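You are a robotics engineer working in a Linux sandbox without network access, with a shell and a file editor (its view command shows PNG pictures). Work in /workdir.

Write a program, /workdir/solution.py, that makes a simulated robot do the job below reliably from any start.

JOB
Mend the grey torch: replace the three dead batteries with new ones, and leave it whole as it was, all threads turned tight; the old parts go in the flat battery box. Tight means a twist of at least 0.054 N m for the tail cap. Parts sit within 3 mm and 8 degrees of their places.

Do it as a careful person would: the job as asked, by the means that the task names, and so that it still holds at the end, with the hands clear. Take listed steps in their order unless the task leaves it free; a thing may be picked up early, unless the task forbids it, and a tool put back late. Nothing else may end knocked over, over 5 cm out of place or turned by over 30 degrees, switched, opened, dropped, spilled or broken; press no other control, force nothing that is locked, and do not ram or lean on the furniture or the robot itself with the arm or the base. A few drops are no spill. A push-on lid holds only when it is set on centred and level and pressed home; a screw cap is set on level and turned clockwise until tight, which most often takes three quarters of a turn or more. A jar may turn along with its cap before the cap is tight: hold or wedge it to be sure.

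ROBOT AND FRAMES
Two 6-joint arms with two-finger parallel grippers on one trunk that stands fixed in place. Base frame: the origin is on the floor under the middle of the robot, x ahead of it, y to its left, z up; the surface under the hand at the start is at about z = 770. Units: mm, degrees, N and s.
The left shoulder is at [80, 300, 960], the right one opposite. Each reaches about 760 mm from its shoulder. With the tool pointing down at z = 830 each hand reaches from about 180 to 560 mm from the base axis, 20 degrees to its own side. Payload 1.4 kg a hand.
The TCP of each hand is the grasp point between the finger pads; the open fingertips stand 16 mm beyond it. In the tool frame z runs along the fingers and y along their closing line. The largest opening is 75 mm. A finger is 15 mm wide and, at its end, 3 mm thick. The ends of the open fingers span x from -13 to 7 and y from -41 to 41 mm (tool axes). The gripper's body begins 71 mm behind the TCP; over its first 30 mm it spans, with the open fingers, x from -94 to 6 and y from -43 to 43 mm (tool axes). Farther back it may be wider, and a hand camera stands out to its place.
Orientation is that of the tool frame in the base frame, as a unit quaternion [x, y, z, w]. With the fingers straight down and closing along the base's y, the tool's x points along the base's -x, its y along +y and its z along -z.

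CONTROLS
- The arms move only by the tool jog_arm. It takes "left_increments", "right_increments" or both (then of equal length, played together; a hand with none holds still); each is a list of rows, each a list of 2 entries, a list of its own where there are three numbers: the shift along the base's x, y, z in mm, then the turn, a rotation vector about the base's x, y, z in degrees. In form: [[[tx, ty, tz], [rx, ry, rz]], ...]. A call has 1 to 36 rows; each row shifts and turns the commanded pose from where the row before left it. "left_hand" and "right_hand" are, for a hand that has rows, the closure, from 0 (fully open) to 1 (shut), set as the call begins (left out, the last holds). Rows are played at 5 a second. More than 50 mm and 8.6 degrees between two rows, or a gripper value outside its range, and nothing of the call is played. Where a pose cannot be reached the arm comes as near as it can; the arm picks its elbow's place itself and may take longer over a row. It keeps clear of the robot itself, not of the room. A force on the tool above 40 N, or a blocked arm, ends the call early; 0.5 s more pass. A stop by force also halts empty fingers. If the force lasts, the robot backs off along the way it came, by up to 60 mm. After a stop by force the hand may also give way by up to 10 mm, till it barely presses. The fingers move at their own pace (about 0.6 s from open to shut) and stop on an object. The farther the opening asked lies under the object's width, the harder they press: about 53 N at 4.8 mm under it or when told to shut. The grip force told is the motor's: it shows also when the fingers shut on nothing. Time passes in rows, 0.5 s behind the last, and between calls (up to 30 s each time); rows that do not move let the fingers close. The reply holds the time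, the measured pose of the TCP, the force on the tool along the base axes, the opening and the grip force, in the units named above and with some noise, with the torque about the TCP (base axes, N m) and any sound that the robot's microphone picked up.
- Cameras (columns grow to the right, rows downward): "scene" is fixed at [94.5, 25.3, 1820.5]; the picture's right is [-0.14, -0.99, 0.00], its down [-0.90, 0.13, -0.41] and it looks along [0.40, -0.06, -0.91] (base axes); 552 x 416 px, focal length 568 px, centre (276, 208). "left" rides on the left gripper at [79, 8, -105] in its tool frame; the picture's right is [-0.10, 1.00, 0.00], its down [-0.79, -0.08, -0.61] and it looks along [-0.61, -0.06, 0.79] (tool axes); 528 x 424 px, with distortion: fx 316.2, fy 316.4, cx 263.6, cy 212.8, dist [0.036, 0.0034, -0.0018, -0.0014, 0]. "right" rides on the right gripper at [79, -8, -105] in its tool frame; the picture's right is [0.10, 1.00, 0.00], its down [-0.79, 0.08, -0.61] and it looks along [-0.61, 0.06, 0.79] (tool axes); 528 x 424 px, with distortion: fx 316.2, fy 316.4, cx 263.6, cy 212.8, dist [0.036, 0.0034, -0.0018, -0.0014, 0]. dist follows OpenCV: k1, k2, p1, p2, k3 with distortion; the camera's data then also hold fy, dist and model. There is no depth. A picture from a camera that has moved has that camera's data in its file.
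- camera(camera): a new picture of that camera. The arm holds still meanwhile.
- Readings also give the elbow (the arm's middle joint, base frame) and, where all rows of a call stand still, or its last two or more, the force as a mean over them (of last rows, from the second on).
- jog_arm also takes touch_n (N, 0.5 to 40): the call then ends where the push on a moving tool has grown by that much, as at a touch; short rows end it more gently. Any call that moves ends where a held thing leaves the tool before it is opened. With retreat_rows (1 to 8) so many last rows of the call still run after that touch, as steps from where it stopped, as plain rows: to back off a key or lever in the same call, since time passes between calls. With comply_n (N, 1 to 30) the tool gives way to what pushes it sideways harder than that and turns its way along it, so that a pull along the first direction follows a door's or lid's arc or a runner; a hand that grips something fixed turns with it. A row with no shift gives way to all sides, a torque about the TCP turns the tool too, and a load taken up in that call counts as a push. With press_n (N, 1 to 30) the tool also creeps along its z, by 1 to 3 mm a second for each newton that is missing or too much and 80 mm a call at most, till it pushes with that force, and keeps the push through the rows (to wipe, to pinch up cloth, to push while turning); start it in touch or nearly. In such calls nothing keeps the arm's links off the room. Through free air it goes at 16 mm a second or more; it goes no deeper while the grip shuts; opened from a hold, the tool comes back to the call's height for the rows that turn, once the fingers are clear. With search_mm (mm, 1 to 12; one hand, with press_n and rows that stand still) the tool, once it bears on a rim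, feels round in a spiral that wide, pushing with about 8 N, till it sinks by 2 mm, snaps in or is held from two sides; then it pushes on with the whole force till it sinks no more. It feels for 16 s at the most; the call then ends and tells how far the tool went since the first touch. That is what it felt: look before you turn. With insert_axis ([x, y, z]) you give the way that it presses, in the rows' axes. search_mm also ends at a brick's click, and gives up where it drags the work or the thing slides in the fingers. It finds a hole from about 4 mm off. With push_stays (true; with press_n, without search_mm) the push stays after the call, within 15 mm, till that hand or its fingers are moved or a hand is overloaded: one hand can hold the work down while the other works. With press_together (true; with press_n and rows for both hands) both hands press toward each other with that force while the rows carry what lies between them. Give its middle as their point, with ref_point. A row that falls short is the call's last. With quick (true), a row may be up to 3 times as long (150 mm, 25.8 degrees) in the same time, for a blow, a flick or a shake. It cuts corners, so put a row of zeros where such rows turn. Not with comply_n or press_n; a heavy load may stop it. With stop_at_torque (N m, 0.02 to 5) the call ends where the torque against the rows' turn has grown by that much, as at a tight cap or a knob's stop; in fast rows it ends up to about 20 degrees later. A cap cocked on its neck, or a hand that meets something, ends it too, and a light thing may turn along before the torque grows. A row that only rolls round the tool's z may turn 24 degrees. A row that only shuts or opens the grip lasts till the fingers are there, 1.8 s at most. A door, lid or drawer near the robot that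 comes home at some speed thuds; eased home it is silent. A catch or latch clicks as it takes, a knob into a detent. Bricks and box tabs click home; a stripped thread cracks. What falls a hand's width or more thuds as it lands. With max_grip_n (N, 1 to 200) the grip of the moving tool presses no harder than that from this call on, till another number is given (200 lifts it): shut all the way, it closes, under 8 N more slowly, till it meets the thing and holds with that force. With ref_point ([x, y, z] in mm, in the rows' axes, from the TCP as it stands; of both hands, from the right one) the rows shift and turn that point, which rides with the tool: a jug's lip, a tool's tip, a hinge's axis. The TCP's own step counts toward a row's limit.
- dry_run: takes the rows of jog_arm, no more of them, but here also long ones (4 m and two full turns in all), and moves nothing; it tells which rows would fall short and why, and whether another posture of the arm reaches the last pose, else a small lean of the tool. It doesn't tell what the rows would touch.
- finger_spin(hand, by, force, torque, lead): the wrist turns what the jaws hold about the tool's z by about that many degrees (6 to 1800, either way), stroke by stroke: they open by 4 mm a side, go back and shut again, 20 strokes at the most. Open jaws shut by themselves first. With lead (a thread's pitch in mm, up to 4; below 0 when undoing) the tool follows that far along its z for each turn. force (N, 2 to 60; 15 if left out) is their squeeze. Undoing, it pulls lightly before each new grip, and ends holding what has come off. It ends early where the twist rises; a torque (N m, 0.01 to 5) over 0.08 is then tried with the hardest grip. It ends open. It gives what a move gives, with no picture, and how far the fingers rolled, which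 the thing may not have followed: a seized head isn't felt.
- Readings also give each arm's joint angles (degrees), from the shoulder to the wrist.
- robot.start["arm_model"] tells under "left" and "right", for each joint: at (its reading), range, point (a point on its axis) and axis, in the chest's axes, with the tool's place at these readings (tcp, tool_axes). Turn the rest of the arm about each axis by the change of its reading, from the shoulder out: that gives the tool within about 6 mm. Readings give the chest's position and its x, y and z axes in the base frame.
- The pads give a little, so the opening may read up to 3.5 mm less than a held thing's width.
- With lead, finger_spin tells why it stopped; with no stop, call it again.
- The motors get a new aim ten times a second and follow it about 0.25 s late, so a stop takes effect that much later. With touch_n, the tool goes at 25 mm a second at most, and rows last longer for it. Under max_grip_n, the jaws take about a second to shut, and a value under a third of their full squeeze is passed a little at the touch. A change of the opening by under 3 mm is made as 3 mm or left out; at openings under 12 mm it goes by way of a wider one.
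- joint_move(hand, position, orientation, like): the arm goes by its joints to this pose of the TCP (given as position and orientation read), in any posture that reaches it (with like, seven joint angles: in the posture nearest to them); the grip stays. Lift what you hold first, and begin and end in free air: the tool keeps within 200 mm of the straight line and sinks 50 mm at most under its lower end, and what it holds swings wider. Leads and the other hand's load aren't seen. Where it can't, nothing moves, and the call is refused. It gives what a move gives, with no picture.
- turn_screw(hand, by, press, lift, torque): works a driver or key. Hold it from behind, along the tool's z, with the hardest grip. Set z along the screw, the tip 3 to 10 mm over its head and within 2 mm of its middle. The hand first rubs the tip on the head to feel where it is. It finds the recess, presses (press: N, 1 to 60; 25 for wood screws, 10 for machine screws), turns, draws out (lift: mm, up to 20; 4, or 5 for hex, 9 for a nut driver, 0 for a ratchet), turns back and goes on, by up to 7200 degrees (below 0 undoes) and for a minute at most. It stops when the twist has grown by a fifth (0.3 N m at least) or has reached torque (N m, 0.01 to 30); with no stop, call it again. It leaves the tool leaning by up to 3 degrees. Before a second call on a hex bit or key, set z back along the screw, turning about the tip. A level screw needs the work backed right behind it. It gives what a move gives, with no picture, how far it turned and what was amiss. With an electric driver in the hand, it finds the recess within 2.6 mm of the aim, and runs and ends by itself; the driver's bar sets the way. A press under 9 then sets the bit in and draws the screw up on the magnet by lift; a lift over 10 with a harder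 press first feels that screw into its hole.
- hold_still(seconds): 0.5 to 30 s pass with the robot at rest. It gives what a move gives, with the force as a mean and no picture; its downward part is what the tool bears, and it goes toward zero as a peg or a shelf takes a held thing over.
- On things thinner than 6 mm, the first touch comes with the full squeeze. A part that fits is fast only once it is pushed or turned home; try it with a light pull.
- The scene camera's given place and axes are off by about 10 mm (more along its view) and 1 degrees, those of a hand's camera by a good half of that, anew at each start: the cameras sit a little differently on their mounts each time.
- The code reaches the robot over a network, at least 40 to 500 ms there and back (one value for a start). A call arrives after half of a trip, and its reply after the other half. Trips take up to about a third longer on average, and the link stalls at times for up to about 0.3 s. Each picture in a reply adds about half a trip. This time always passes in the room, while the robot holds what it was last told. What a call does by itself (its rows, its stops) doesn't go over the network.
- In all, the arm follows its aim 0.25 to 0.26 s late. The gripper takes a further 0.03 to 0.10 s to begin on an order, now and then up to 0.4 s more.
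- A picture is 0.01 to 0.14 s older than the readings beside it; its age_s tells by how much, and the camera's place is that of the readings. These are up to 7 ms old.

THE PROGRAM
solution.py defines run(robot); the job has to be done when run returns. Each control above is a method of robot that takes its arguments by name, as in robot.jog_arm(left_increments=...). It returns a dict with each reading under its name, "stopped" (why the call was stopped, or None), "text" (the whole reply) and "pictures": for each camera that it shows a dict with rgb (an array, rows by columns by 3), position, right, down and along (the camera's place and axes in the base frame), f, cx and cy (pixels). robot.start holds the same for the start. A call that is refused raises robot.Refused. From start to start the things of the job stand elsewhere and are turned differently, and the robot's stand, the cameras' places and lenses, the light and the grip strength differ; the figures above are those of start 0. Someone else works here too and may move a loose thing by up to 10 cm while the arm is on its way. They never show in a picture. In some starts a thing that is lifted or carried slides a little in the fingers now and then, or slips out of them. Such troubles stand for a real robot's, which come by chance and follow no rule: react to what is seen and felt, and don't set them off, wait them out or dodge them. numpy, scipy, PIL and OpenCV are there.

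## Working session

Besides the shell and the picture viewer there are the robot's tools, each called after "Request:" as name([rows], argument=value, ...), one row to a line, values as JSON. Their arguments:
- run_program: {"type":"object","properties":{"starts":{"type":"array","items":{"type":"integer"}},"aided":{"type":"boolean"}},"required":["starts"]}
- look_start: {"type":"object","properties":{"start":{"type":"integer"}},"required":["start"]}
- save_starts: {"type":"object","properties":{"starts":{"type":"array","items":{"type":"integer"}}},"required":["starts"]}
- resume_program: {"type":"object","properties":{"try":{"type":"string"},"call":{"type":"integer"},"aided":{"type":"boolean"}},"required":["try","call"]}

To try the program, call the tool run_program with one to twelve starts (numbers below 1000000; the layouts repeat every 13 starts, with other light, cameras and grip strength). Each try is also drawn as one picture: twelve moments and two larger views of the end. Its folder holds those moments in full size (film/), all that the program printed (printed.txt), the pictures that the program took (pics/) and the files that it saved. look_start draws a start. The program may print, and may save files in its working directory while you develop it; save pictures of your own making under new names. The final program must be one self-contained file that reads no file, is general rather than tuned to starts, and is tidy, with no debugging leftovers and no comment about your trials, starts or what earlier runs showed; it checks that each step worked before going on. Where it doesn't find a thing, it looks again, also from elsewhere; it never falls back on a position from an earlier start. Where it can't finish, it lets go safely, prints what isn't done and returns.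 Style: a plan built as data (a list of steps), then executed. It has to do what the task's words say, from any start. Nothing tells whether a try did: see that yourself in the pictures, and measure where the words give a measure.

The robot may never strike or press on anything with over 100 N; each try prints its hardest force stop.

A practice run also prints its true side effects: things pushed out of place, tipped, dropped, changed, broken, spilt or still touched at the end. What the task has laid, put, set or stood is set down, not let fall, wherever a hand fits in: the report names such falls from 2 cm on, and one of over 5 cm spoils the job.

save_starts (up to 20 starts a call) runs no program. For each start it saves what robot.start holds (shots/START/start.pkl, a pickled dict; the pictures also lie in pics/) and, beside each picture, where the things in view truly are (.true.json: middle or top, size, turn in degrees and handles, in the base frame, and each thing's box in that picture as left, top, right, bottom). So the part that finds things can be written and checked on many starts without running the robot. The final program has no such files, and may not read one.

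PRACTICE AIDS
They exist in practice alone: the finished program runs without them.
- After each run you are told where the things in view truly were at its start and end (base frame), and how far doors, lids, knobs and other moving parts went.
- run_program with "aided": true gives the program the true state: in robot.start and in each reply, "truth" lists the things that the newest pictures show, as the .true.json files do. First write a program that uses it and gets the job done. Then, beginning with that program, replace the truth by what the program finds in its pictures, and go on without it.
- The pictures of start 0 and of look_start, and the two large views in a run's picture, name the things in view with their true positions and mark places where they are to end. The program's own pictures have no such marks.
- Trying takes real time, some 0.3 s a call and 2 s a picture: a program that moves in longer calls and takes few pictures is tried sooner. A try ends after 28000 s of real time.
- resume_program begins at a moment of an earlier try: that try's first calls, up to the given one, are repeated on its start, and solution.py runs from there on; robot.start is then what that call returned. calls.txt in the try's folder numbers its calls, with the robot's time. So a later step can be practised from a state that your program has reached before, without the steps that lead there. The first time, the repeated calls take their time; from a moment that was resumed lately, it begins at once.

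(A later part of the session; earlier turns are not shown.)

View /workdir/runs/061_start138/film.png

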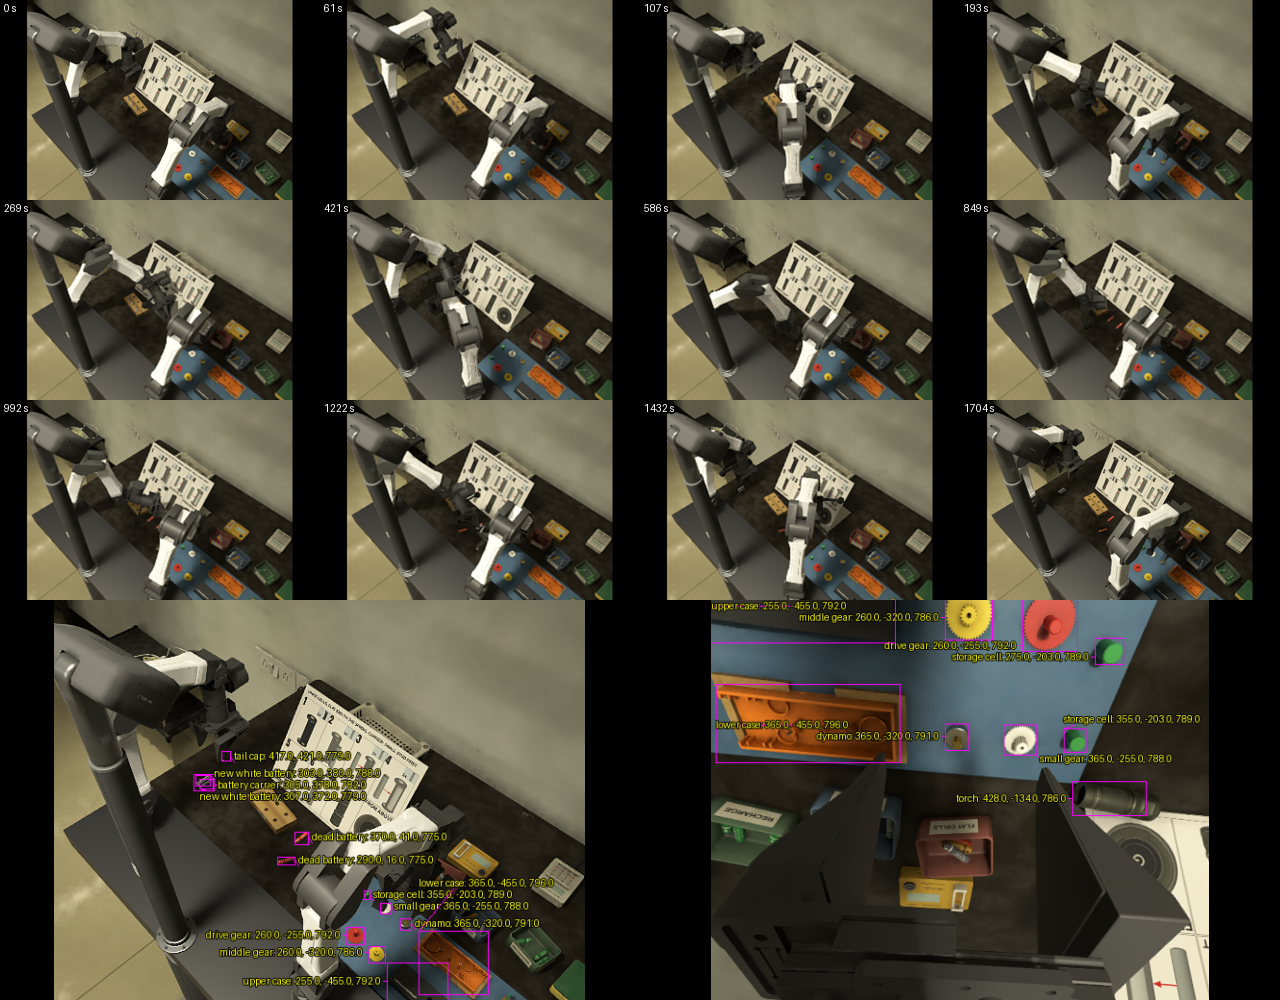

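View /workdir/runs/061_start131/film.png

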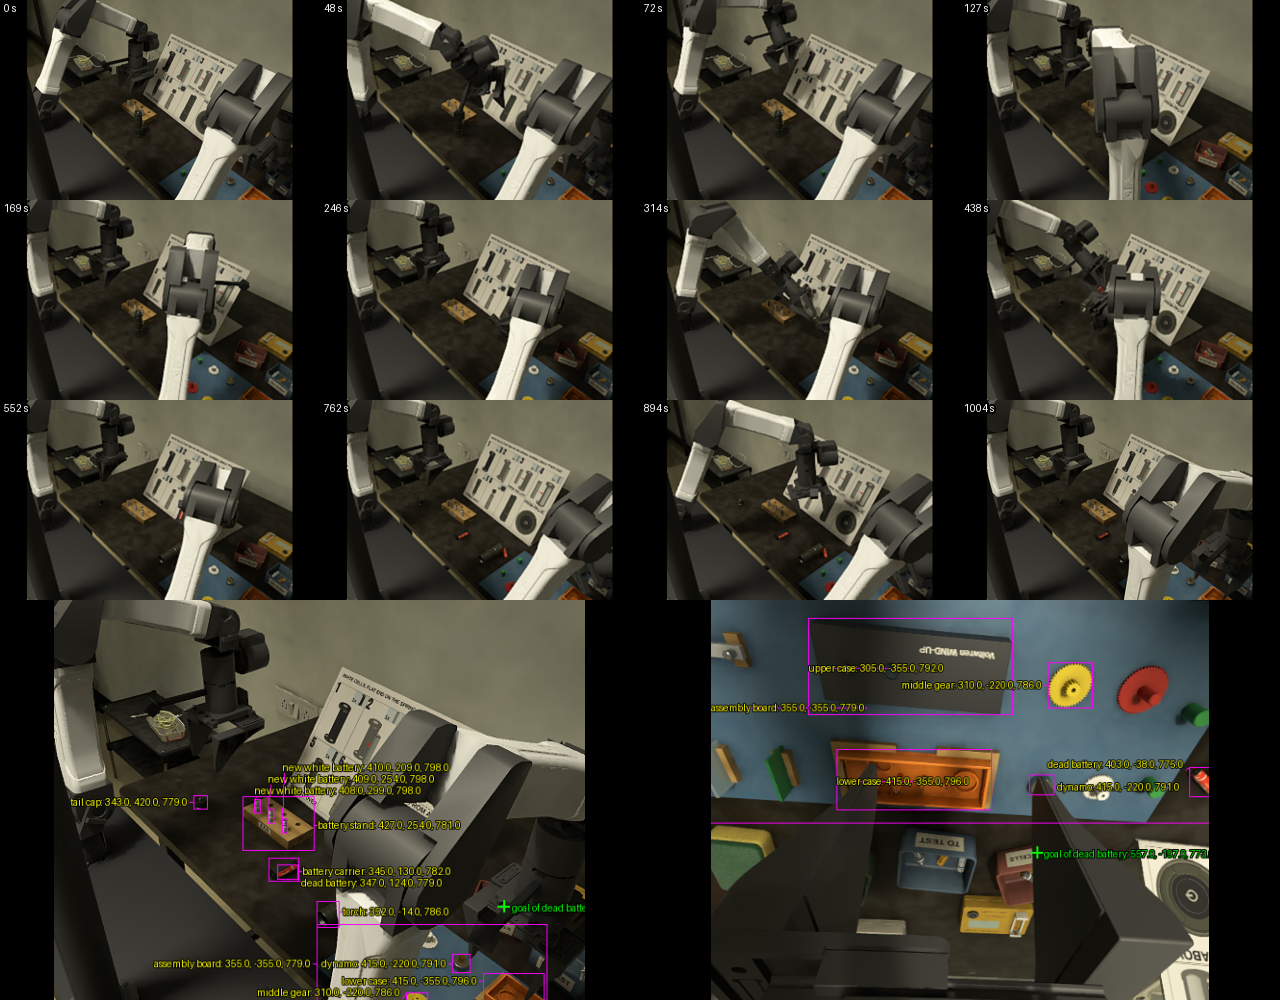

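```bash
cd /workdir; cat src/64_handling.py
```

```text
    # -- finding things

    def look_at(self, arm, target, way, distance):
        """A picture of a place, taken as nearly along a given way as may be."""
        def eye(across, along, roll, far):
            gaze = np.stack([across, along, -np.ones_like(roll)], -1)
            return back(frame(target, gaze, heading(roll)), far) @ inv(GAZE)

        def lay_out(*values):
            tool = eye(*values)
            height = carry(tool, TIP * EZ)[:, 2] - self.room.top
            return (angle((tool @ GAZE)[:, :3, 2], way) / 8 + np.abs(values[3] - distance) / 50
                    + shortfall(height, distance - 170, distance - 165)), [{arm: tool}]

        goal = eye(*self.choose([(-1, 1.5), (-1.2, 1.2), (-150, 150), (distance, distance + 90)],
                                lay_out, None, None, "look"))
        self.make_way(arm.other, goal, back(goal, -80))
        self.travel(arm, goal)
        return arm.look()

    def scan(self, arm, target, distance=310):
        """Pictures of a part of the table from three sides."""
        if arm.load is None and arm.width < 70:
            arm.jaws(75)
        target = np.r_[target[:2], self.room.top]
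        outward = azimuth(target - arm.pivots[0])
        return [self.look_at(arm, target, heading(outward + side, -68), distance)
                for side in (-85, 0, 85)]

    def fit_resting(self, thing, guess, views, spread=4.0):
        upright = abs(guess[2, 2]) > 0.7
        about = frame(guess[:3, 3], EZ, guess[:3, 0 if upright else 2])
        turns = [0.3, 0.3, 0] if upright else [0, 1, spread]
        return fit_shape(thing.shape, guess, [spread, spread, 1.5] + turns, views, about)

    def spot(self, thing, views):
        """Search pictures for a resting thing, and note its place if it is there."""
        allowed = self.room.on_table(MAP)
        for each in self.things:
            if each is not thing and each.holder is None:
                for ball in place_balls(each.at, each.shape.balls):
                    allowed &= norm(MAP[..., :2] - ball[:2]) > 9
        shape, top, guesses = thing.shape, self.room.top, []
        length = shape.high - shape.low
        if shape in (TORCH_SHAPE, CAP_SHAPE):
            guesses = [(back(where, shape.high), match) for where, match
                       in sightings(views, power_symbol, (9, 9), top + length, allowed, 3)]
        size, height, rolls = (length, 2 * shape.radius), top + shape.radius, [0]
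        patches = sightings(views, thing.likeness, size, height, allowed, 2)
        if shape.fins and len(shape.rods) < 2 + len(SLOTS):    # an empty, black slot rolls upward
            patches += sightings(views, motley, size, height,
                                 allowed & (self.room.leeway(MAP) > 8), 2)
            rolls = SLOTS
        for (where, match), way, roll in itertools.product(patches, (1, -1), rolls):
            lying = frame(where[:3, 3], way * where[:3, 0], EZ) @ twirl(roll)
            guesses.append((back(lying, (shape.low + shape.high) / 2), match))
        fits = [self.fit_resting(thing, guess, views) for guess, match in guesses if match > 0.2]
        print("  spot", thing.name, [round(float(m), 2) for _, m in guesses], [(w[:3, 3].round(), round(float(s), 2)) for w, s in fits])  #D
        axis = EZ
        if thing.at is not None:               # it has most likely not gone far, nor turned round
            axis = thing.at[:3, 2]
            fits = [(where, strength - norm((where - thing.at)[:2, 3]) / 3000)
                    for where, strength in fits]
        where, strength = max(fits, key=lambda fit: fit[1] + 0.1 * fit[0][:3, 2] @ axis,
                              default=(np.eye(4), 0))
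        least = CELL_FOUND if shape in (DEAD_SHAPE, FRESH_SHAPE) else FOUND
        if shape is DEAD_SHAPE and self.room.leeway(where[:3, 3]) > 15:
            least *= 0.7                       # only the clutter holds other red things
        if strength > least:
            thing.seen_at(where)
        return strength > least

    def find(self, thing):
        """Look for a resting thing where it was last, and then all over the table."""
        places = [] if thing.at is None else [thing.at[:2, 3]]
        for place in places + [(380, 200), (400, 20), (400, -160), (400, 370)]:
            arm = max(self.arms, key=lambda arm: arm.sign * place[1] + 200 * (arm.load is None))
            try:
                views = self.scan(arm, place)
            except Trouble:
                views = self.scan(arm.other, place)
            if self.spot(thing, views):
                thing.doubt = 360
                return
        raise Lost(thing)

    def fit_held(self, thing, guess, views):
        """A thing slides and swivels between the fingers. One picture tells its distance
        poorly, so the likeliest place on the ray is taken."""
        def fit(slide, swivel):
            start = pivot @ spin(swivel * EY) @ inv(pivot) @ back(guess, slide)
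            where, strength = fit_shape(thing.shape, start, np.r_[shifts, turns], views, pivot)
            ray = unit(where[:3, 3] - views[0].camera[:3, 3])
            way, miss = np.array([ray, (where - start)[:3, 3]]) @ tool[:3, :3] / shifts
            return moved(where, -ray * (way @ miss) / (way @ way)), strength

        def best(slides, swivels, key=lambda each: each[1]):
            return max(itertools.starmap(fit, grid(slides, swivels)), key=key)

        def evidence(each):                    # seen end on, the torch shows few but strong edges
            return each[1] * len(Outline(thing.shape, each[0], views[0], 1).points)

        lengthwise, tool = np.abs(thing.grip[:3, 2]), thing.holder.at
        own, pivot = views[0].side == thing.holder.side, back(tool, -8)
        shifts = np.hypot([2, 1, 1.5] if own else 2.5, 3.5 * lengthwise * (1 - EY))
        turns = [1, 3, 1] * (1 - lengthwise)
        near = best([0], [0, 10, 20] if own and thing.grasp is BY_BARREL else [0])
        if near[1] < 0.45 and thing.grasp in (BY_WAIST, FOR_TURNING):
            far = best(range(-12, 13, 6), range(-20, 21, 10))
            return far if far[1] > max(near[1] + 0.1, 0.38) else near
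        if near[1] < 0.45 and own and thing.grasp is BY_TAIL:
            far = best([-4, 0, 4], range(-60, 61, 8), evidence)
            return far if evidence(far) > max(1.5 * evidence(near), 26) else near
        return near

    def measure(self, thing, view, needed=True):
        """Correct a thing's pose from a picture in which it should be about where expected.
        Returns how strongly it shows there."""
        if thing.holder is None:
            fit, guess, least = self.fit_resting, thing.at, FOUND * 0.8
        else:
            fit, guess, least = self.fit_held, thing.holder.at @ thing.squared(), FOUND / 2
        own = thing.holder is not None and thing.holder.side == view.side
        by_ends = thing.holder is not None and thing.grasp is BY_ENDS
        turned, doubt, shift = 0, 0, np.zeros(3)
        if thing.shape.fins:
            doubt = np.hypot(thing.doubt, 1.5 if by_ends and not own else 5)
            turned, doubt, shift = fit_turn(thing.shape, guess, doubt, view,
                                            own and by_ends and thing.rolled)
        where, strength = moved(guess, shift) @ twirl(turned), 1
        if not (own and by_ends):              # that grasp leaves nothing else in doubt
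            where, strength = fit(thing, where, [view])
        print("  measure", TAP.n, view.side[0], thing.name, gap(where, thing.at).round(1), round(float(strength), 2), *([f"turn {turned:.0f}+-{doubt:.0f} err", TAP.phase(where)] if doubt else []))  #D
        if strength > least:
            thing.seen_at(where)
            thing.doubt = doubt
            if thing.holder is not None:
                thing.grip = thing.sighted if own else thing.grip @ twirl(turned)
        elif needed:
            raise Lost(thing)
        return strength * (strength > least)

    def measure_both(self, *points):
        """Find how a point of the left hand's load stands to one of the right hand's load.
        Each camera counts for little along its own line of sight. Returns the last picture."""
        def places():
            return np.array([carry(arm.load.at, point) for arm, point in zip(self.arms, points)])

        spans, weights = [np.subtract(*places())], [np.eye(3) / 3 ** 2]
        for view in self.left.look(), self.right.look():
            strength = min([self.measure(arm.load, view, needed=False) for arm in self.arms])
            if strength:
                rays, blur = unit(places() - view.camera[:3, 3]), max(0.6, 0.2 / strength ** 2)
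                spans.append(np.subtract(*places()))
                weights.append(inv(blur ** 2 * np.eye(3) + 3 ** 2 * rays.T @ rays))
        span = inv(sum(weights)) @ sum(map(np.dot, weights, spans))
        work = self.right.load
        print("  both", *[(s @ work.at[:3, :3]).round(1) for s in spans + [span]])  #D
        work.seen_at(moved(work.at, np.subtract(*places()) - span))
        return view

    # -- taking and leaving things

    def close_in(self, arm, thing, goal, within, distances=(55, 30, 0)):
        """Bring the open fingers around a thing by sight; goal() is the pose for that.
        Returns the last picture."""
        self.travel(arm, back(goal(), distances[0]))
        self.measure(thing, arm.look())
        for here, there in zip(distances, distances[1:]):
            arm.settle(back(goal(), here), 6 if there else 4)
            arm.go(back(goal(), there), 3, pace=10)
            view = arm.look()
            self.measure(thing, view)
        arm.settle(goal(), within)
        return view

    def grip(self, arm, thing, grasp):
        if abs(arm.jaws(0, grasp.force) - grasp.width) > grasp.leeway:
            print("  grip", arm.width)  #D
            arm.jaws(grasp.opening)
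            arm.back_off(40)
            raise Trouble(f"the {arm.side} hand got no proper hold of the {thing.name}")
        print("  grip", TAP.n, thing.name, arm.width)  #D
        thing.grasp = grasp

    def choose_grip(self, arm, thing, grasp, cost):
        """The swivel and share with which to lift a thing; cost(where, tool) rates the grips."""
        def lay_out(swivel, share):
            tool = aim(thing.at, grasp.grip(share), swivel)
            return (cost(thing.at, tool) + angle((tool + tool @ GAZE)[:, :3, 2], -EZ) / 40
                    + tips_above(table, tool, grasp.opening),
                    [{arm: each} for each in (tool, back(tool, 55), raised(tool, 40))])

        table = min(self.room.top, thing.at[2, 3] - thing.shape.radius)
        return self.choose([(-180, 180), (0, 1)], lay_out, grasp.opening, [thing],
                           f"pick up the {thing.name}")

    def pick(self, arm, thing, grasp, cost=no_cost):
        """Lift a resting thing."""
        def goal():
            return aim(thing.at, grasp.grip(share), swivel)

        def miss():
            print("  miss", TAP.n, (goal() - arm.at)[:3, 3].round(1), arm.force)  #D
            return norm((goal() - arm.at)[:3, 3])

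        swivel, share = self.choose_grip(arm, thing, grasp, cost)
        self.make_way(arm.other, goal(), back(goal(), 70))
        arm.jaws(grasp.opening)
        self.close_in(arm, thing, goal, grasp.within)
        if miss() > 6:                                              # the tips may be on the table
            arm.back_off(12)
            thing.place = raised(thing.place, thing.shape.radius / 4)
            arm.go(goal(), grasp.within, pace=3)
            if miss() > 3:
                raise Trouble(f"the {arm.side} hand does not get to the {thing.name}")
        self.grip(arm, thing, grasp)
        if grasp is BY_MIDDLE and arm.width < grasp.width - 0.25:   # only the very tips have it
            arm.jaws(grasp.width + 6)
            thing.place = raised(thing.place, -1.5)
            arm.settle(goal(), grasp.within)
            self.grip(arm, thing, grasp)
        thing.pass_to(arm)
        arm.go(raised(arm.at, 40), pace=6)

    def put_down(self, arm, cost=no_cost):
        """Set an arm's load, if any, on bare table. cost(where) tells which spots are best."""
        def lay_out(x, y, rise, bearing, swivel, share):
            where = placed(x, y, height, bearing, 90 * upright)
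            tool = aim(raised(where, np.maximum(rise, 0)), thing.grip, swivel)
            later = aim(where, next_grasp.grip(share), swivel * upright)
            return (cost(where) + self.crowding(thing, where) + 5 * np.abs(tool[:, 2, 1])
                    + tips_above(self.room.top - 2, tool, arm.width + 12) + np.maximum(rise, 0),
                    [{arm: each} for each in (tool, back(tool, 55), raised(tool, 40))]
                    + [{thing.taker: later}, {thing.taker: back(later, 55)}])

        thing = arm.load
        if thing is None:
            return
        upright = thing.usual in UPRIGHT and bool(thing.grip[2, 2] < -0.55)
        next_grasp = FOR_RIGHTING if thing.usual is BY_CAP and not upright else thing.usual
        height = self.room.top + (-thing.shape.low if upright else thing.shape.radius)
        x, y, rise, bearing, swivel, _ = self.choose(
            [(self.room.edge, 520), (-220, 420), (-20, 10), (-180, 180),
             (-180, 180) if upright else (-12, 12), (0, 1)],
            lay_out, thing.usual.opening, [thing], f"set down the {thing.name}")
        where = placed(x, y, height + max(rise, 0), bearing, 90 * upright)
        self.set_down(arm, aim(where, thing.grip, swivel))

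    def crowding(self, thing, where):
        """A cost for leaving a thing near others, far out, or where it may roll off the table."""
        balls = place_balls(where, thing.shape.balls)
        gaps = [(self.room.leeway(balls[..., :3]) - balls[..., 3]).min(-1)]
        gaps += [ball_gap(balls, place_balls(each.at, each.shape.balls)) - 8
                 for each in self.things if each is not thing and each.holder is None]
        x = where[:, 0, 3]
        remote = np.maximum(self.room.edge + 110 - x, 0) + np.maximum(x - 470, 0)
        return shortfall(np.min(gaps, 0), 8, 40) + remote / 60 + np.abs(where[:, 1, 2])

    def set_down(self, arm, goal):
        """Lower the load to the tool pose goal. The fingers first fence it in till it is still."""
        thing = arm.load
        self.make_way(arm.other, goal, back(goal, 70))
        self.travel(arm, raised(goal, 35))
        where = goal @ thing.grip
        self.check_grip(arm)
        goal = where @ inv(thing.grip)
        try:
            arm.go(raised(goal, 5), pace=8)
            for height, within in (5, 1.5), (0.5, 0.8):
                arm.settle(raised(goal, height), within, tries=5)
        except Trouble:
            if arm.width < arm.held_width - 5 or norm((goal - arm.at)[:3, 3]) > 13:
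                raise
            arm.anchor()                       # it has met the table a little early
        thing.pass_to(None)
        width = arm.width
        arm.jaws(width + 5)
        arm.play([], 6)
        arm.jaws(min(width + 16, 75))
        arm.back_off(50)
        self.measure(thing, arm.look())

    def check_grip(self, arm):
        """Look how the load lies in the fingers."""
        self.measure(arm.load, arm.look(), needed=False)

    def meet(self, thing, poses, what, cost=no_cost, slope=(-70, 70), tilts=(0,)):
        """Take a held thing to where the other hand can work on it, also after some tilts.

        poses(where, swivel, share) lists the poses that this hand has to take if the thing is
        at where. swivel and share are free to choose; the best ones are returned."""
        def holding(x, y, z, bearing, elevation, swivel, tilt=0):
            return aim(placed(x, y, z, bearing, elevation + tilt), thing.grip, swivel)

        def lay_out(*values):
            tools = [holding(*values[:6], tilt) for tilt in tilts]
            moments = [{arm: tool, arm.other: other} for tool in tools
                       for other in poses(tool @ thing.grip, *values[6:])]
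            (tool, other), where = moments[0].values(), tools[0] @ thing.grip
            moments += [{arm: each[arm], arm.other: back(each[arm.other], 55)}
                        for each in (moments[0], moments[len(moments) // len(tilts) - 1])]
            backhanded = 6 * np.maximum(arm.other.sign * other[:, 1, 2], 0)
            return (self.room.peril(where[:, :3, 3]) + backhanded + cost(where, other),
                    moments + [{arm: back(tool, 45)}])

        arm = thing.holder
        ranges = [(max(self.room.edge, 220), 440), (-120, 140), (850, 1000), (-180, 180), slope,
                  (-100, 100), (-180, 180), (0, 1)]
        try:
            values = self.choose(ranges, lay_out, 45, [each.load for each in self.arms], what)
        except OutOfReach:
            if thing.grasp is thing.usual:     # it has shifted in the fingers, and is taken afresh
                self.put_down(arm)
            raise
        tool = holding(*values[:6])
        self.make_way(arm.other, tool)
        self.travel(arm, tool)
        arm.settle(tool, 2)
        self.check_grip(arm)
        return values[6:]

    def hand_over(self, thing, grasp, cost=no_cost):
        def poses(where, swivel, share):
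            return [aim(where, grasp.grip(share), swivel)]

        def cramped(where, tool):
            room = finger_gap((tool, grasp.width, grasp.opening),
                              (where @ inv(thing.grip), giver.width, giver.width + 20))
            return cost(where, tool) + np.maximum(3 - room, 0) ** 2 / 2

        giver, taker = thing.holder, thing.holder.other
        choice = self.meet(thing, poses, f"hand over the {thing.name}", cramped)
        taker.jaws(grasp.opening)
        self.close_in(taker, thing, lambda: poses(thing.at, *choice)[0], grasp.within)
        self.grip(taker, thing, grasp)
        thing.pass_to(taker)
        self.let_go(giver)

    def let_go(self, arm):
        """Leave a thing to the other hand."""
        self.relax()
        arm.jaws(min(arm.width + 20, 75))
        arm.back_off(45)

    def bring_near(self, thing, arm):
        """Lift a thing in whatever way it allows, and set it down where it is easy to take.
        Tells whether there was such a way."""
        def cost(where, tool):
            return 9 * (1 + (inv(tool) @ where)[:, 2, 2]) * (usual in UPRIGHT)

        shape, usual = thing.shape, thing.usual
        anyhow = Grasp((shape.low + shape.high) / 2, TIP - shape.radius / 2, [(-180, 180)],
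                       usual.opening - min(self.squeeze, 7), usual.width, usual.force,
                       leeway=5)               # the fingers may meet a thicker part of it
        for helper in arm, arm.other:
            with suppress(OutOfReach):
                self.choose_grip(helper, thing, anyhow, cost)
                self.put_down(helper)
                self.pick(helper, thing, anyhow, cost)
                self.put_down(helper)
                return True
        return False

    def hold(self, arm, thing, grasp, cost=no_cost):
        """See to it that an arm has a thing in a certain grasp."""
        if arm.load is thing and thing.grasp is grasp:
            return
        self.put_down(arm)
        if thing.holder is not None:
            return self.hand_over(thing, grasp, cost)
        try:
            self.pick(arm, thing, grasp, cost)
        except OutOfReach:
            balls = place_balls(thing.at, thing.shape.balls)
            beside = [each for each in self.things if each is not thing and each.holder is None
                      and ball_gap(balls, place_balls(each.at, each.shape.balls)) < 10]
            any(self.bring_near(each, arm) for each in [thing] + beside)
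            raise

    def recover(self, trouble):
        """Part the hands, and look for what has slipped from them or is not where it was."""
        for arm in self.arms:
            arm.anchor()
        if self.room is None:
            return
        self.squeeze += 4 * isinstance(trouble, OutOfReach)
        if isinstance(trouble, Lost) and trouble.thing in self.things and not trouble.thing.holder:
            self.missing.add(trouble.thing)
        self.left.held_width = self.right.held_width = 0
        self.relax()
        for arm in self.arms:
            if arm.load is not None and arm.width < 4:
                self.missing.add(arm.load)
                arm.load.pass_to(None)
        for arm in sorted(self.arms, key=lambda arm: arm.load is not None):
            if arm.load is None:
                arm.jaws(min(arm.width + 6, 75))
            if self.clearance({arm: arm.true_q[None], arm.other: arm.other.true_q}) < 12:
                if arm.load is not None and arm.other.load is None:
                    arm.go(raised(arm.at, 40), pace=8)
                else:
                    arm.back_off(45)
        for arm in self.arms:
            if arm.load is not None and arm.width < arm.load.grasp.width - 5:
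                self.put_down(arm)
            arm.held_width = arm.width
        for thing in list(self.missing):
            self.find(thing)
            self.missing.remove(thing)
```

```bash
cd /workdir; sed -n 1,420p src/70_job.py
```

```text
# ---------------------------------------------------------------- the steps of the job

STROKE = 160                               # degrees by which one grip turns the cap
ON_CAP = back(BY_CAP.grip(0), MOUTH)       # the torch's pose in the hand that turns its cap
WORK_SIDE = heading(0, 22)                 # where the slot in work faces, in the right tool
TIGHT = 0.14                               # N m of twist, well over the 0.054 that are asked
TIPPING = -44                              # degrees by which the torch is tilted to empty it
# By how much the carrier stands out of the torch when it can be gripped, and when it is clear.
HALF_OUT, CLEAR = 32, 59
# How a part is fitted by feel: one edge dips in first and finds the wall, and then the part is
# set straight under a light push. Each stage gives the push toward the wall and inward, how far
# behind the leading edge it bears, the slide and the tilt.
ENTERING = [(0, 4, 8, 0, 18), (3, 5, 8, 2, 18), (4, 6, 8, 1, 18), (3, 7, 8, 0, 13),
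            (2, 7, 8, 0, 8), (2, 7, 12, 0, 4), (1, 7, 12, 0, 0), (0, 7, 12, 0, -4)]
CAPPING = [(0, 5, 0, 0, 16), (0, 11, 0, 0, 16), (3, 5, 0, 2, 16), (5, 5, 0, 2, 16),
           (6, 6, 0, 2, 16), (3, 6, 0, 0, 10), (3, 6, 0, 0, 5), (2, 6, 0, 0, 0), (0, 6, 0, 0, 0)]
SEATING = [(0, 4, 0, 0, 20), (3, 5, 0, 2, 20), (5, 5, 0, 2, 20), (7, 5, 0, 2, 20),
           (4, 7, 0, 0, 13), (3, 8, 5, 0, 7), (1, 13, 18, 0, 5), (0, 17, 20, 0, 4)]
EASING_OUT = [(0, -pull, 0, 0, dip) for pull in (5, 7, 9) for dip in (0, 2, 0, -2)]
# Where the dead cells go in the box, clear of the heap in its middle: x, y and bearing.
BERTHS = [(-30, -6, -73), (17.5, 23.5, -3), (32.5, -6, -85)]


def standing_out(torch, distance):
    """The pose of a carrier that stands out of the torch's mouth."""
    return back(torch, CARRIER_END - MOUTH - distance)


def dipped(site, place, dip):
    """A pose near a site, with its x axis tilted inward."""
    return site @ pose(place, turn(dip * EY))


def off_slot(carrier, tool):
    """A cost for coming at the carrier other than straight at a slot."""
    return (wrap(azimuth(-(inv(carrier) @ tool)[:, :3, 2]), 120) / 10) ** 2


class Job(Body):
    """The right hand holds the work, and the left one works on it."""

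    def __init__(self, robot):
        super().__init__(robot)
        left, right = self.arms
        self.torch = Thing("torch", TORCH_SHAPE, olive, right, BY_BARREL)
        self.cap = Thing("tail cap", CAP_SHAPE, olive, left, BY_CAP)
        self.paints = ["red"] * 3              # of the cells in the carrier's slots
        self.carrier = Thing("carrier", carrier_shape(self.paints), red_or_white, left, BY_WAIST)
        self.dead = [Thing("dead cell", DEAD_SHAPE, bright_red, right, grasp)
                     for grasp in (BY_NEAR_END, BY_NEAR_END, BY_FAR_END)]
        self.fresh = [Thing("new cell", RACKED_SHAPE, white, left, BY_MIDDLE) for _ in SLOTS]
        self.seats = [twirl(slot) @ pose(SEAT * EX) for slot in SLOTS]
        self.seating = None                    # the slot being filled, and the left hand's pose
        self.torch_place = None                # where it stood,
        self.torch_grip = BY_TAIL.grip(0.5)    # and how it was lifted

    def take_stock(self):
        self.map_room()
        views = self.scan(self.right, [420, -60]) + self.scan(self.left, [380, 220])
        self.spot_cells(views[3:])
        if not self.spot(self.torch, views):
            self.find(self.torch)
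        self.things, self.torch_place = [self.torch, *self.fresh], self.torch.at

    def spot_cells(self, views):
        """Note which holes of the stand hold the new cells that have not been taken yet."""
        if not self.room.find_stand(views):
            raise Trouble("the stand with the new cells is not in sight")
        fits = [fit_shape(FILLED_HOLE, pose(hole), [3, 3, 1.5, 0, 0, 0], views)
                for hole in carry(self.room.stand, grid([-45, 0, 45], [-18, 18], [6]))]
        print("  cells", [(w[:3, 3].round(), round(float(s), 2)) for w, s in fits])  #D
        racked = [cell for cell in self.fresh if cell.shape is RACKED_SHAPE]
        fits = sorted(fits, key=lambda fit: -fit[1])[:len(racked)]
        places = [where for where, strength in fits if strength > FOUND]
        places.sort(key=lambda where: where[1, 3])
        for cell in racked[::-1]:
            if places:
                cell.place = places.pop()
            elif cell.holder is None and cell.grasp is not None:
                cell.shape = FRESH_SHAPE
            else:
                raise Trouble("a new cell is not in the stand")

    def find(self, thing):
        if self.seating is not None and thing in self.fresh:
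            return self.note_seated(thing)     # the check of its slot will tell if it is not there
        if thing.shape is RACKED_SHAPE:
            self.spot_cells(self.scan(self.left, self.room.stand[:3, 3]))
        if thing.shape is not RACKED_SHAPE:
            super().find(thing)

    def note_loose(self, part, grip):
        """Note that a part has come loose in the left hand."""
        part.place = self.left.at @ grip
        part.pass_to(self.left)
        self.things.append(part)

    def note_stowed(self, part):
        """Note that a part is no longer loose."""
        part.pass_to(None)
        self.things.remove(part)

    def empty_hands(self):
        """Set everything down, to take it afresh, unless a cell lies loose in the carrier."""
        if self.seating is None:
            for arm in self.arms:
                self.put_down(arm)

    def take_torch(self):
        torch = self.torch
        if torch.holder is None and torch.at[2, 2] > 0.7:
            self.pick(self.left, torch, BY_TAIL)
            self.torch_place, self.torch_grip = torch.place, torch.grip
        self.hold(self.right, torch, BY_BARREL)

    def present_tail(self):
        """Hold the torch so that the left hand can turn about its axis. Returns that hand's
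        pose as a function of its turn."""
        def poses(where, swivel, _):
            return aim(where, ON_CAP, swivel + grid([0, -0.5, -0.25, 0.25, 0.5]) * STROKE)

        swivel, _ = self.meet(self.torch, poses, "turn the cap", slope=(30, 70))
        return lambda turned=0: aim(self.torch.at, ON_CAP, swivel + turned)

    def strokes(self, way):
        """Take grip after grip on the cap, and yield the path of a stroke for each.
        way is 1 to undo it and -1 to do it up."""
        self.take_torch()
        left, hand_pose = self.left, self.present_tail()
        turns = way * np.linspace(-STROKE / 2, STROKE / 2, 25)
        left.jaws(BY_CAP.opening)
        self.close_in(left, self.torch, lambda: hand_pose(turns[0]), 0.8, (55, 20))
        for _ in range(14):
            self.grip(left, self.cap, BY_CAP)
            yield left.solve(hand_pose(turns[1:]))
            left.jaws(BY_CAP.opening)
            left.follow(left.solve(hand_pose(turns[-2::-1])), 2)
            self.measure(self.torch, left.look())
            left.settle(hand_pose(turns[0]), 1)
        raise Trouble("the tail cap turns without end")

    def comes_free(self, forces):
        """Pull the left hand straight back from the work, harder and harder, till it gives."""
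        def distance():
            return carry(inv(left.at), work.at[:3, 3])[2]

        left, work, commands = self.left, self.right.load, [arm.command for arm in self.arms]
        before = distance()
        for force in forces:
            self.press(-force * left.at[:3, 2], carry(left.at, TIP * EZ))
            print("  pull", TAP.n, force, round(distance() - before, 1), left.width)  #D
            if distance() - before > 7 + force / 2:
                self.relax()
                left.back_off(25)
                return True
        left.play(commands[:1], 2, commands[1:])
        return False

    def unscrew_cap(self):
        left = self.left
        for path in self.strokes(1):
            left.follow(path, 2)
            if self.comes_free((5, 9)):
                break
        self.torch.shape, self.torch.spills = BODY_SHAPE, True
        self.note_loose(self.cap, BY_CAP.grip(0))
        left.back_off(30)

    def park_cap(self):
        self.put_down(self.left, lambda where: (450 - where[:, 1, 3]) / 200)

    def take_out_carrier(self):
        """Let the carrier slide half out, against the left hand's shut fingers, and take it."""
        def waist(where, swivel, out):
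            return aim(standing_out(where, out), BY_WAIST.grip(0), swivel)

        def poses(where, swivel, _):
            return [waist(where, swivel, out) for out in (CLEAR, HALF_OUT)]

        left, torch, carrier = self.left, self.torch, self.carrier
        self.put_down(left)
        self.hold(self.right, torch, BY_BARREL)
        swivel, _ = self.meet(torch, poses, "take out the carrier", slope=(3, 6),
                              tilts=(0, TIPPING))
        left.jaws(BY_WAIST.opening)
        self.close_in(left, torch, lambda: waist(torch.at, swivel, CLEAR), 1)
        left.jaws(11)
        self.tilt_together(torch.at, TIPPING)
        left.jaws(BY_WAIST.opening)
        self.measure(torch, left.look())
        left.go(waist(torch.at, swivel, HALF_OUT), 1, pace=6)
        left.look()  #D
        self.grip(left, carrier, BY_WAIST)
        self.draw_out(BY_WAIST.grip(0))
        self.note_loose(carrier, BY_WAIST.grip(0))
        torch.spills = False
        self.check_grip(left)

    def draw_out(self, grip):
        """Draw the carrier the rest of the way out of the torch, by feel where it binds."""
        left, torch = self.left, self.torch
        site = inv(torch.at) @ left.at @ grip
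        for _ in range(4):
            left.go(back(torch.at @ site, HALF_OUT - CLEAR - 15) @ inv(grip), pace=4)
            print("  drawn", TAP.n, self.place_in(site, grip).round(1))  #D
            if self.place_in(site, grip)[2] > CLEAR - HALF_OUT:
                return
            self.relax()
            self.feel_in(site, grip, EASING_OUT)
        self.let_go(left)
        raise Trouble("the carrier binds in the torch")

    # -- the cells

    def present_slot(self, paint):
        """Hold the carrier by its ends, with a slot that has such a cell to the work side."""
        def askew(grip):
            return np.array([angle((grip @ self.seats[slot])[..., :3, 0], WORK_SIDE)
                             for slot in slots])

        def cost(where, tool):
            return (askew(inv(tool) @ where).min(0) / 15) ** 2

        slots = [slot for slot, each in enumerate(self.paints) if each == paint]
        for _ in range(4):
            if self.carrier.holder is None:
                self.hold(self.left, self.carrier, BY_WAIST)
            self.hold(self.right, self.carrier, BY_ENDS, cost)
            self.check_grip(self.right)
            print("  askew", askew(self.carrier.grip))  #D
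            if askew(self.carrier.grip).min() < (21 if paint else 30):
                return slots[askew(self.carrier.grip).argmin()]
            self.hold(self.left, self.carrier, FOR_TURNING, off_slot)
        raise Trouble("the carrier does not turn the right way")

    def note_slot(self, slot, paint):
        self.paints[slot] = paint
        self.carrier.shape = carrier_shape(self.paints)

    def slot_down(self, slot):
        """A cost for holding the carrier so that a loose cell would roll out of a slot."""
        def cost(where, _):
            up, aside, _ = (where @ self.seats[slot])[:, 2, :3].T
            return 10 * np.maximum(0.2 + 0.55 * np.abs(aside) - up, 0)

        return cost

    def push(self, force):
        """Press the left fingertips straight ahead, against the work."""
        self.press(force * self.left.at[:3, 2], carry(self.left.at, TIP * EZ))

    def pull_cell(self, cell):
        def poses(where, _, share):
            return [where @ seat @ inv(facing(FROM_SLOT.grip(share)))]

        left, carrier, slot = self.left, self.carrier, self.present_slot("red")
        seat = self.seats[slot]
        choice = self.meet(carrier, poses, "pull a cell", self.slot_down(slot))
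        left.jaws(FROM_SLOT.opening + 12)
        view = self.close_in(left, carrier, lambda: back(poses(carrier.at, *choice)[0], 9), 1,
                             (45, 0))
        side_view, own_seat = self.right.look(), self.right.at @ carrier.grip @ seat
        plus = plus_end(carrier.at @ seat, view) + plus_end(own_seat, side_view, in_slot=True)
        if abs(plus) < 0.2:
            raise Trouble("it cannot be seen which way round a dead cell lies")
        if plus < 0:
            self.seats[slot] = seat @ END_OVER_END
        left.jaws(FROM_SLOT.opening)
        left.go(poses(carrier.at, *choice)[0], 1, pace=3)
        self.right.look()  #D
        self.push(4)
        self.grip(left, cell, FROM_SLOT)
        if left.width < FROM_SLOT.width - 0.3:                      # only the very tips have it
            left.jaws(FROM_SLOT.opening)
            self.push(8)
            self.grip(left, cell, FROM_SLOT)
        self.right.look()  #D
        grip = inv(left.at) @ carrier.at @ self.seats[slot]
        if not self.comes_free((7, 10, 13, 16, 20, 25)):
            raise Trouble("a dead cell sticks in the carrier")
        self.note_loose(cell, grip)
        self.note_slot(slot, None)
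        self.check_grip(left)

    def fetch_cell(self, cell):
        if cell.shape is RACKED_SHAPE:
            self.pick(self.left, cell, BY_TOP)
            cell.shape = FRESH_SHAPE
        self.put_down(self.left)

    def lean_along(self, path, force, point):
        """Move the left hand while a point in its frame keeps pushing on the work."""
        left = self.left
        left.play([command + left.strain(q, force, carry(left.forward(q), point))
                   for command, q in zip(left.leading(path), path)], 2)

    def touch_down(self, site, edge, across, dip):
        """Lower an edge of the left hand's load, a pose in its tool, onto a site, a pose on the
        right hand's load. Their z axes point outward, and their x axes to the wall."""
        for _ in range(4):
            for height, within in (4, 0.8), (-1, None):
                goal = dipped(self.right.load.at @ site, [across, 0, height], dip)
                self.left.go(goal @ inv(edge), within, pace=3)
            print("  down", TAP.n, self.place_in(site, edge).round(1))  #D
            if norm((self.place_in(site, edge)[:2] - [across, 0]) / [2.5, 1.5]) < 1:
                return

    def feel_in(self, site, edge, stages):
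        """Work an edge into a site. Tells whether something held against the push throughout."""
        left, work, place = self.left, self.right.load, self.place_in(site, edge)
        for aside, inward, behind, slide, dip in stages:
            force, point = (work.at @ site)[:3, :3] @ [aside, 0, -inward], carry(edge, -behind * EX)
            self.press(force, carry(left.at, point), 2)
            last, place = place, self.place_in(site, edge)
            if norm(place - last) > 14 or norm(place) > 26:
                print("  ran", TAP.n, aside, inward, place.round(1))  #D
                self.relax()
                return False
            goal = dipped(work.at @ site, place + slide * EX, dip) @ inv(edge)
            self.lean_along(left.line([goal], 1.5), force, point)
            print("  feel", TAP.n, aside, inward, gap(inv(work.at @ site) @ left.at @ edge, np.eye(4)).round(1), norm(left.force).round(), norm(self.right.force).round())  #D
            if inward != 5 or aside == 7: self.right.look()  #D
        return True

    def place_in(self, site, edge):
        return (inv(self.right.load.at @ site) @ self.left.at @ edge)[:3, 3]

    def withdraw(self, site, edge):
        """Take the left hand's load straight out of a site."""
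        self.relax()
        outward = (self.right.load.at @ site)[:3, 2]
        self.left.go(moved(self.left.at, (20 - self.place_in(site, edge)[2]) * outward), pace=5)

    def stands_proud(self, slot):
        """By how much each end of a new cell stands out of its seat; infinite if it is not seen."""
        view = self.right.look()
        if self.paints[slot]:
            self.measure(self.carrier, view, needed=False)
        carrier = self.right.at @ self.carrier.grip
        seat = carrier @ self.seats[slot]
        view.hands, view.loads = [], [(carrier_shape([None] * 3), carrier)]
        where, strength = fit_shape(FRESH_SHAPE, seat @ pose([1, 0, SPRUNG]),
                                    [3, 0.5, 1.5, 0.5, 6, 0], [view], seat)
        print("  proud", TAP.n, carry(inv(seat) @ where, [-20 * EZ, 20 * EZ]).ravel().round(1), round(strength, 2), [t["now"] for t in TAP.things if "contact spring" in t["name"]])  #D
        ends = carry(inv(seat) @ where, [-20 * EZ, 20 * EZ])[:, 0]
        if ends.max() < -3.3 or plus_end(where, view, in_slot=True) < max(0.08, 0.85 - strength):
            return np.full(2, np.inf)
        return ends

    def seat_cell(self, cell):
        """Dip a cell's plus end into the slot, slide it up to the contact, and press the other
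        end down the spring. The fingers let go only when the spring holds it."""
        def poses(where, *_):
            return [dipped(where @ site, place, dip) @ inv(facing(cell.grip) @ PLUS_FACE)
                    for place, dip in (([-5, 0, 15], 20), ([-5, 0, 3], 20), ([0, 0, 0], 0))]

        left, carrier, slot = self.left, self.carrier, self.present_slot(None)
        site = back(self.seats[slot], -SPRUNG) @ PLUS_FACE
        self.hold(left, cell, BY_MIDDLE)
        self.check_grip(left)
        self.meet(carrier, poses, "put in a cell", self.slot_down(slot))
        self.close_in(left, carrier, lambda: poses(carrier.at)[0], 2, (35, 0))
        if plus_end(cell.at, self.measure_both(PLUS_FACE[:3, 3], site[:3, 3])) < -0.2:
            cell.grip = cell.sighted = cell.grip @ END_OVER_END
            self.put_down(left)
            raise Trouble("a new cell lay the other way round")
        for tool, within in zip(poses(carrier.at), (1.2, 0.8)):
            left.go(tool, within, pace=3)
        self.right.look(), left.look()  #D
        edge = facing(cell.grip) @ PLUS_FACE
        self.seating = slot, inv(self.right.at) @ poses(carrier.at)[2]
        held = self.feel_in(site, edge, SEATING)
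        self.relax()
        proud = self.stands_proud(slot).max()
        if proud > 6.2 and (np.isfinite(proud) or not held):      # the fingers may hide the cell
            self.withdraw(site, edge)
            if self.place_in(site, edge)[2] < 13:
                self.comes_free((7, 12, 17))
            self.seating = None
            self.put_down(left)
            raise Trouble("a new cell does not go into its slot")
        self.seating = slot, inv(self.right.at) @ left.at
        self.note_seated(cell)
        left.jaws(FROM_SLOT.opening)
        left.back_off(14)

    def note_seated(self, cell):
        self.note_stowed(cell)
        self.note_slot(self.seating[0], "white")

    def put_in_cell(self, cell):
        """Seat a new cell, and press it home with the shut fingers where they let go of it."""
        if cell in self.things:
            self.seat_cell(cell)
        left, (slot, tool), along = self.left, self.seating, 0
        left.jaws(4)
        for force in 17, 20, 24:
            goal = moved(self.right.at @ tool, along * (self.carrier.at @ self.seats[slot])[:3, 2])
            left.go(back(goal, 12), 0.8, pace=4)
            left.look()  #D
            for share in 0.2, 0.5, 1:
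                if carry(inv(self.right.at @ tool), left.at[:3, 3])[2] < 6:
                    self.push(share * force)
                    print("  push", TAP.n, share * force, carry(inv(self.right.at @ tool), left.at[:3, 3]).round(1))  #D
            self.right.look()  #D
            self.relax()
            left.back_off(16)
            minus, plus = self.stands_proud(slot)
            if max(minus, plus) < 1.5:
                self.seating = None
                return
            along = 14 if plus > minus else -5
        if np.isfinite(plus):
            raise Trouble("a new cell stands out of its slot")
        self.seating = None
        self.note_slot(slot, None)
        self.things.append(cell)
        raise Lost(cell)

    # -- putting the torch together
```

```bash
cd /workdir; cat src/80_plan.py src/55_things.py; cat dev/replay.py; cat dev/rng.py
```

```text
# ---------------------------------------------------------------- the plan

def make_plan(job):
    """The steps: what each is called, what it does and, for those that must not be done
    twice, how to tell that it is done although it ended in trouble."""
    def loose(thing, wanted=True):
        return lambda: (thing in job.things) == wanted

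    plan = [("calibrate the arms", job.calibrate, None),
            ("find the torch and the new cells", job.take_stock, None),
            ("take the torch", job.take_torch, None),
            ("unscrew the tail cap", job.unscrew_cap, loose(job.cap)),
            ("set the tail cap aside", job.park_cap, None),
            ("take out the carrier", job.take_out_carrier, loose(job.carrier))]
    for number, (dead, fresh) in enumerate(zip(job.dead, job.fresh), 1):
        plan += [(f"pull out dead cell {number}", partial(job.pull_cell, dead), loose(dead)),
                 (f"lay dead cell {number} aside", partial(job.put_down, job.left), None),
                 (f"fetch new cell {number}", partial(job.fetch_cell, fresh), None),
                 (f"put in new cell {number}", partial(job.put_in_cell, fresh), None)]
    plan += [("put the carrier back", job.put_carrier_back, None),
             ("screw the tail cap tight", job.screw_cap, None),
             ("free the right hand", job.hold_torch_aside, None),
             ("find the flat battery box", job.find_box, None)]
    for number, (dead, berth) in enumerate(zip(job.dead, BERTHS), 1):
        plan += [(f"box dead cell {number}", partial(job.box_cell, dead, berth),
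                  loose(dead, False))]
    return plan + [("stand the torch up in its place", job.stand_torch, None),
                   ("take the hands clear", job.clear_hands, None)]


def carry_out(job, name, action, is_done):
    """Try a step again and again, and sort things out in between. Tells whether it worked."""
    trouble, job.squeeze = None, 0
    for attempt in range(9):
        try:
            if trouble is not None:
                job.recover(trouble)
            if is_done is None or not is_done():
                if attempt in (3, 6):
                    job.empty_hands()
                action()
            mark(name)  #D
            return True
        except (Trouble, ValueError) as error:
            trouble = error
            print(f"{name}: {trouble}")
            print("  TROUBLE", TAP.n, [f.name for f in traceback.extract_tb(error.__traceback__)])  #D
    return False


def run(robot):
    job = Job(robot)
    plan = make_plan(job)
    while plan and carry_out(job, *plan[0]):
        plan.pop(0)
    if plan:
        job.missing.clear()
        carry_out(job, "let go", job.clear_hands, None)
        print("Not done:", "; ".join(name for name, _, _ in plan))
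    else:
        print("The torch is mended, and its dead cells are in the flat battery box.")
# ---------------------------------------------------------------- the things of the job

class Thing:
    """A loose part. Its z axis points to the torch's tail, or to a cell's plus end.

    likeness tells how to spot it. It is always set down so that the arm taker can lift it
    again with the grasp usual."""

    def __init__(self, name, shape, likeness, taker, usual):
        self.name, self.shape, self.likeness = name, shape, likeness
        self.taker, self.usual = taker, usual
        self.place = None                  # its pose, while it rests
        self.holder = self.grasp = None    # the arm that holds it, and how
        self.grip = None                   # its pose in that arm's tool,
        self.sighted = None                # and the same as the other hand last saw it
        self.doubt = 360                   # how far it may be turned about its axis unseen
        self.rolled = False                # whether it has ever been left free to roll
        self.spills = False                # whether its z axis must never point down

    @property
    def at(self):
        return self.place if self.holder is None else self.holder.at @ self.sighted

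    def seen_at(self, where):
        self.place = where
        if self.holder is not None:
            self.sighted = inv(self.holder.at) @ where

    def squared(self):
        """Its grip, centred and squared as the fingers make it."""
        axis = self.grip[:3, 2]
        axis = axis * (EY if abs(axis[1]) > 0.7 else 1 - EY)
        return frame(self.grip[:3, 3] * (1 - EY), axis, self.grip[:3, 0])

    def pass_to(self, arm):
        """Note that an arm, or none, holds it from now on."""
        self.place = self.at
        if self.holder is not None:
            self.holder.load = None
        self.holder = arm
        if arm is not None:
            arm.load, arm.held_width, self.grip = self, arm.width, inv(arm.at) @ self.place
            self.grip = self.sighted = self.squared()
        self.doubt, self.rolled = np.hypot(self.doubt, 12 if arm else 60), self.rolled or not arm


class Grasp:
    """A way to hold a round thing, at any turn about its axis.

    The point of the axis at the height along lies depth beyond the TCP. At a pitch of 0 the
    axis points along the tool's x, and at 90 to the wrist; pitches holds the ranges allowed."""

    def __init__(self, along, depth, pitches, opening, width, force, within=0.8, leeway=3):
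        self.along, self.depth, self.pitches = along, depth, np.array(pitches, float)
        self.opening, self.force, self.within = opening, force, within
        self.width, self.leeway = width, leeway        # at which the fingers must come to rest

    def pitch(self, share):
        index, rest = np.divmod(np.minimum(share, 0.999) * len(self.pitches), 1)
        low, high = self.pitches[np.int_(index)].T
        return low + rest * (high - low)

    def grip(self, share):
        """The thing's pose in the tool; share (0 to 1) picks one of the pitches."""
        return back(frame([-0.4, 0, self.depth], heading(0, -self.pitch(share)), EY), self.along)


class EndGrasp(Grasp):
    """A grasp with a finger on each end."""

    def grip(self, share):
        return frame([-1.5, 0, self.depth], heading(self.pitch(share)), EZ)


class EitherWay(Grasp):
    """A grasp for a thing whose ends are alike: along counts toward the camera's side."""

    def grip(self, share):
        return back(super().grip(share), -2 * self.along * (self.pitch(share) > 90))


def twirl(degrees):
    return spin(np.multiply.outer(degrees, EZ))


def placed(x, y, z, bearing, elevation):
    """A round thing's pose, given by its place and the heading of its axis."""
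    place = np.stack(np.broadcast_arrays(x, y, z), -1)
    return frame(place, heading(bearing, elevation), heading(bearing + 90))


def aim(where, grip, swivel):
    """The tool's pose for a grip on a round thing. The swivel about the thing's axis is
    counted from where the fingers point down or, at an upright thing, ahead."""
    around = frame(where[..., :3, 3], where[..., :3, 2],
                   np.where(np.abs(where[..., 2:3, 2]) > 0.95, EX, -EZ))
    return around @ twirl(swivel - azimuth(grip[..., 2, :3] + 0.2 * grip[..., 0, :3])) @ inv(grip)


def facing(grip):
    """The same grip on a round thing, but with its x axis toward the wrist."""
    return frame(grip[..., :3, 3], grip[..., :3, 2], -EZ)


def raised(a, height):
    return pose(np.multiply.outer(height, EZ)) @ a


END_OVER_END = spin(180 * EX)
BY_TAIL = Grasp(43, 0, [(40, 95)], 56, 27.5, 45, within=1)
BY_BARREL = Grasp(10, 7, [(-8, -8)], 50, 27.5, 50, within=1)
BY_CAP = Grasp(3.5, TIP, [(90, 90)], 46, 27.5, 30)
FOR_RIGHTING = Grasp(0, 9, [(42, 50), (130, 138)], 46, 27.5, 30)
BY_ENDS = EndGrasp(0, 7, [(90, 90), (-90, -90)], 72, 52.8, 45)
BY_WAIST = Grasp(6, 6.5, [(180, 180)], 42, 20.5, 45, within=1)
FOR_TURNING = EitherWay(6, 6.5, [(0, 0), (180, 180)], 42, 20.5, 45, within=1)
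BY_TOP = Grasp(8, 13.5, [(25, 37), (143, 155)], 28, 9.4, 30)
BY_MIDDLE = Grasp(-7, 13.6, [(0, 0), (180, 180)], 24, 9, 50)
BY_NEAR_END = EitherWay(12, 13.5, [(20, 30), (200, 210)], 24, 9.4, 30)
BY_FAR_END = EitherWay(-12, 13.5, [(12, 26), (192, 206)], 24, 9.4, 30)
FROM_SLOT = Grasp(0, 15, [(0, 0), (180, 180)], 15, 8.95, 200)
UPRIGHT = (BY_TAIL, BY_CAP)                # the grasps for things that stand


"""Rebuild the calibration of a final-build run from its saved pictures."""
import sys, json, pickle, glob, os, numpy as np, importlib.util
from PIL import Image
np.set_printoptions(precision=1,suppress=True,linewidth=200)
def module(path):
    spec=importlib.util.spec_from_file_location('S',path); S=importlib.util.module_from_spec(spec); spec.loader.exec_module(S); return S
num=lambda f:int(os.path.basename(f).split('_')[0])
def setup(S,run):
    n=int(run.split('start')[1])
    class R: start=pickle.load(open(f'/workdir/shots/{n}/start.pkl','rb')); Refused=ZeroDivisionError
    j=S.Job(R)
    files={num(f):f for f in glob.glob(f'/workdir/runs/{run}/pics/*.png') if num(f)>0}
    def view(k,width=75):
        f=files[k]; side=f.split('_')[-1][:-4]; a=getattr(j,side)
        p=json.load(open(f[:-4]+'.json')); p['rgb']=np.array(Image.open(f).convert('RGB'))
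        q=a.inverse(a.base@S.camera_pose(p)@S.inv(a.read_mount))
        a.lash=np.clip(a.lash+(q-a.q)/np.maximum(S.BACKLASH,0.1),-1,1); a.q=q; a.width=width
        return S.View(p,a)
    ks=sorted(files); j.survey=[]
    for i,a in enumerate(j.arms):
        mine=ks[16*i:16*i+16]
        a.mount,m=S.fit_mount(a,[view(mine[0],25),view(mine[1],75)])
        a.q=S.HOME.copy()
        j.survey+=[view(k) for k in mine[2:]]
        a.q=S.HOME.copy()
    print('misfit',S.fit_offsets(j.arms,j.survey),j.left.offset,j.right.offset)
    j.map_room(); print('top',j.room.top)
    return j,view
import sys, glob, os
from PIL import Image, ImageDraw
run, lo, hi, cols = sys.argv[1], int(sys.argv[2]), int(sys.argv[3]), int(sys.argv[4])
num = lambda f: int(os.path.basename(f).split('_')[0])
fs = sorted([f for f in glob.glob(f'/workdir/runs/{run}/pics/*.png') if lo <= num(f) <= hi], key=num)
w, h = 1584//cols, int(1584//cols*424/528)
im = Image.new('RGB', (w*cols, h*((len(fs)+cols-1)//cols)))
for i, f in enumerate(fs):
    p = Image.open(f).convert('RGB').resize((w, h)); ImageDraw.Draw(p).text((4, 4), os.path.basename(f), fill=(255,255,0))
    im.paste(p, (i%cols*w, i//cols*h))
im.save('/workdir/v/a.png')
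```

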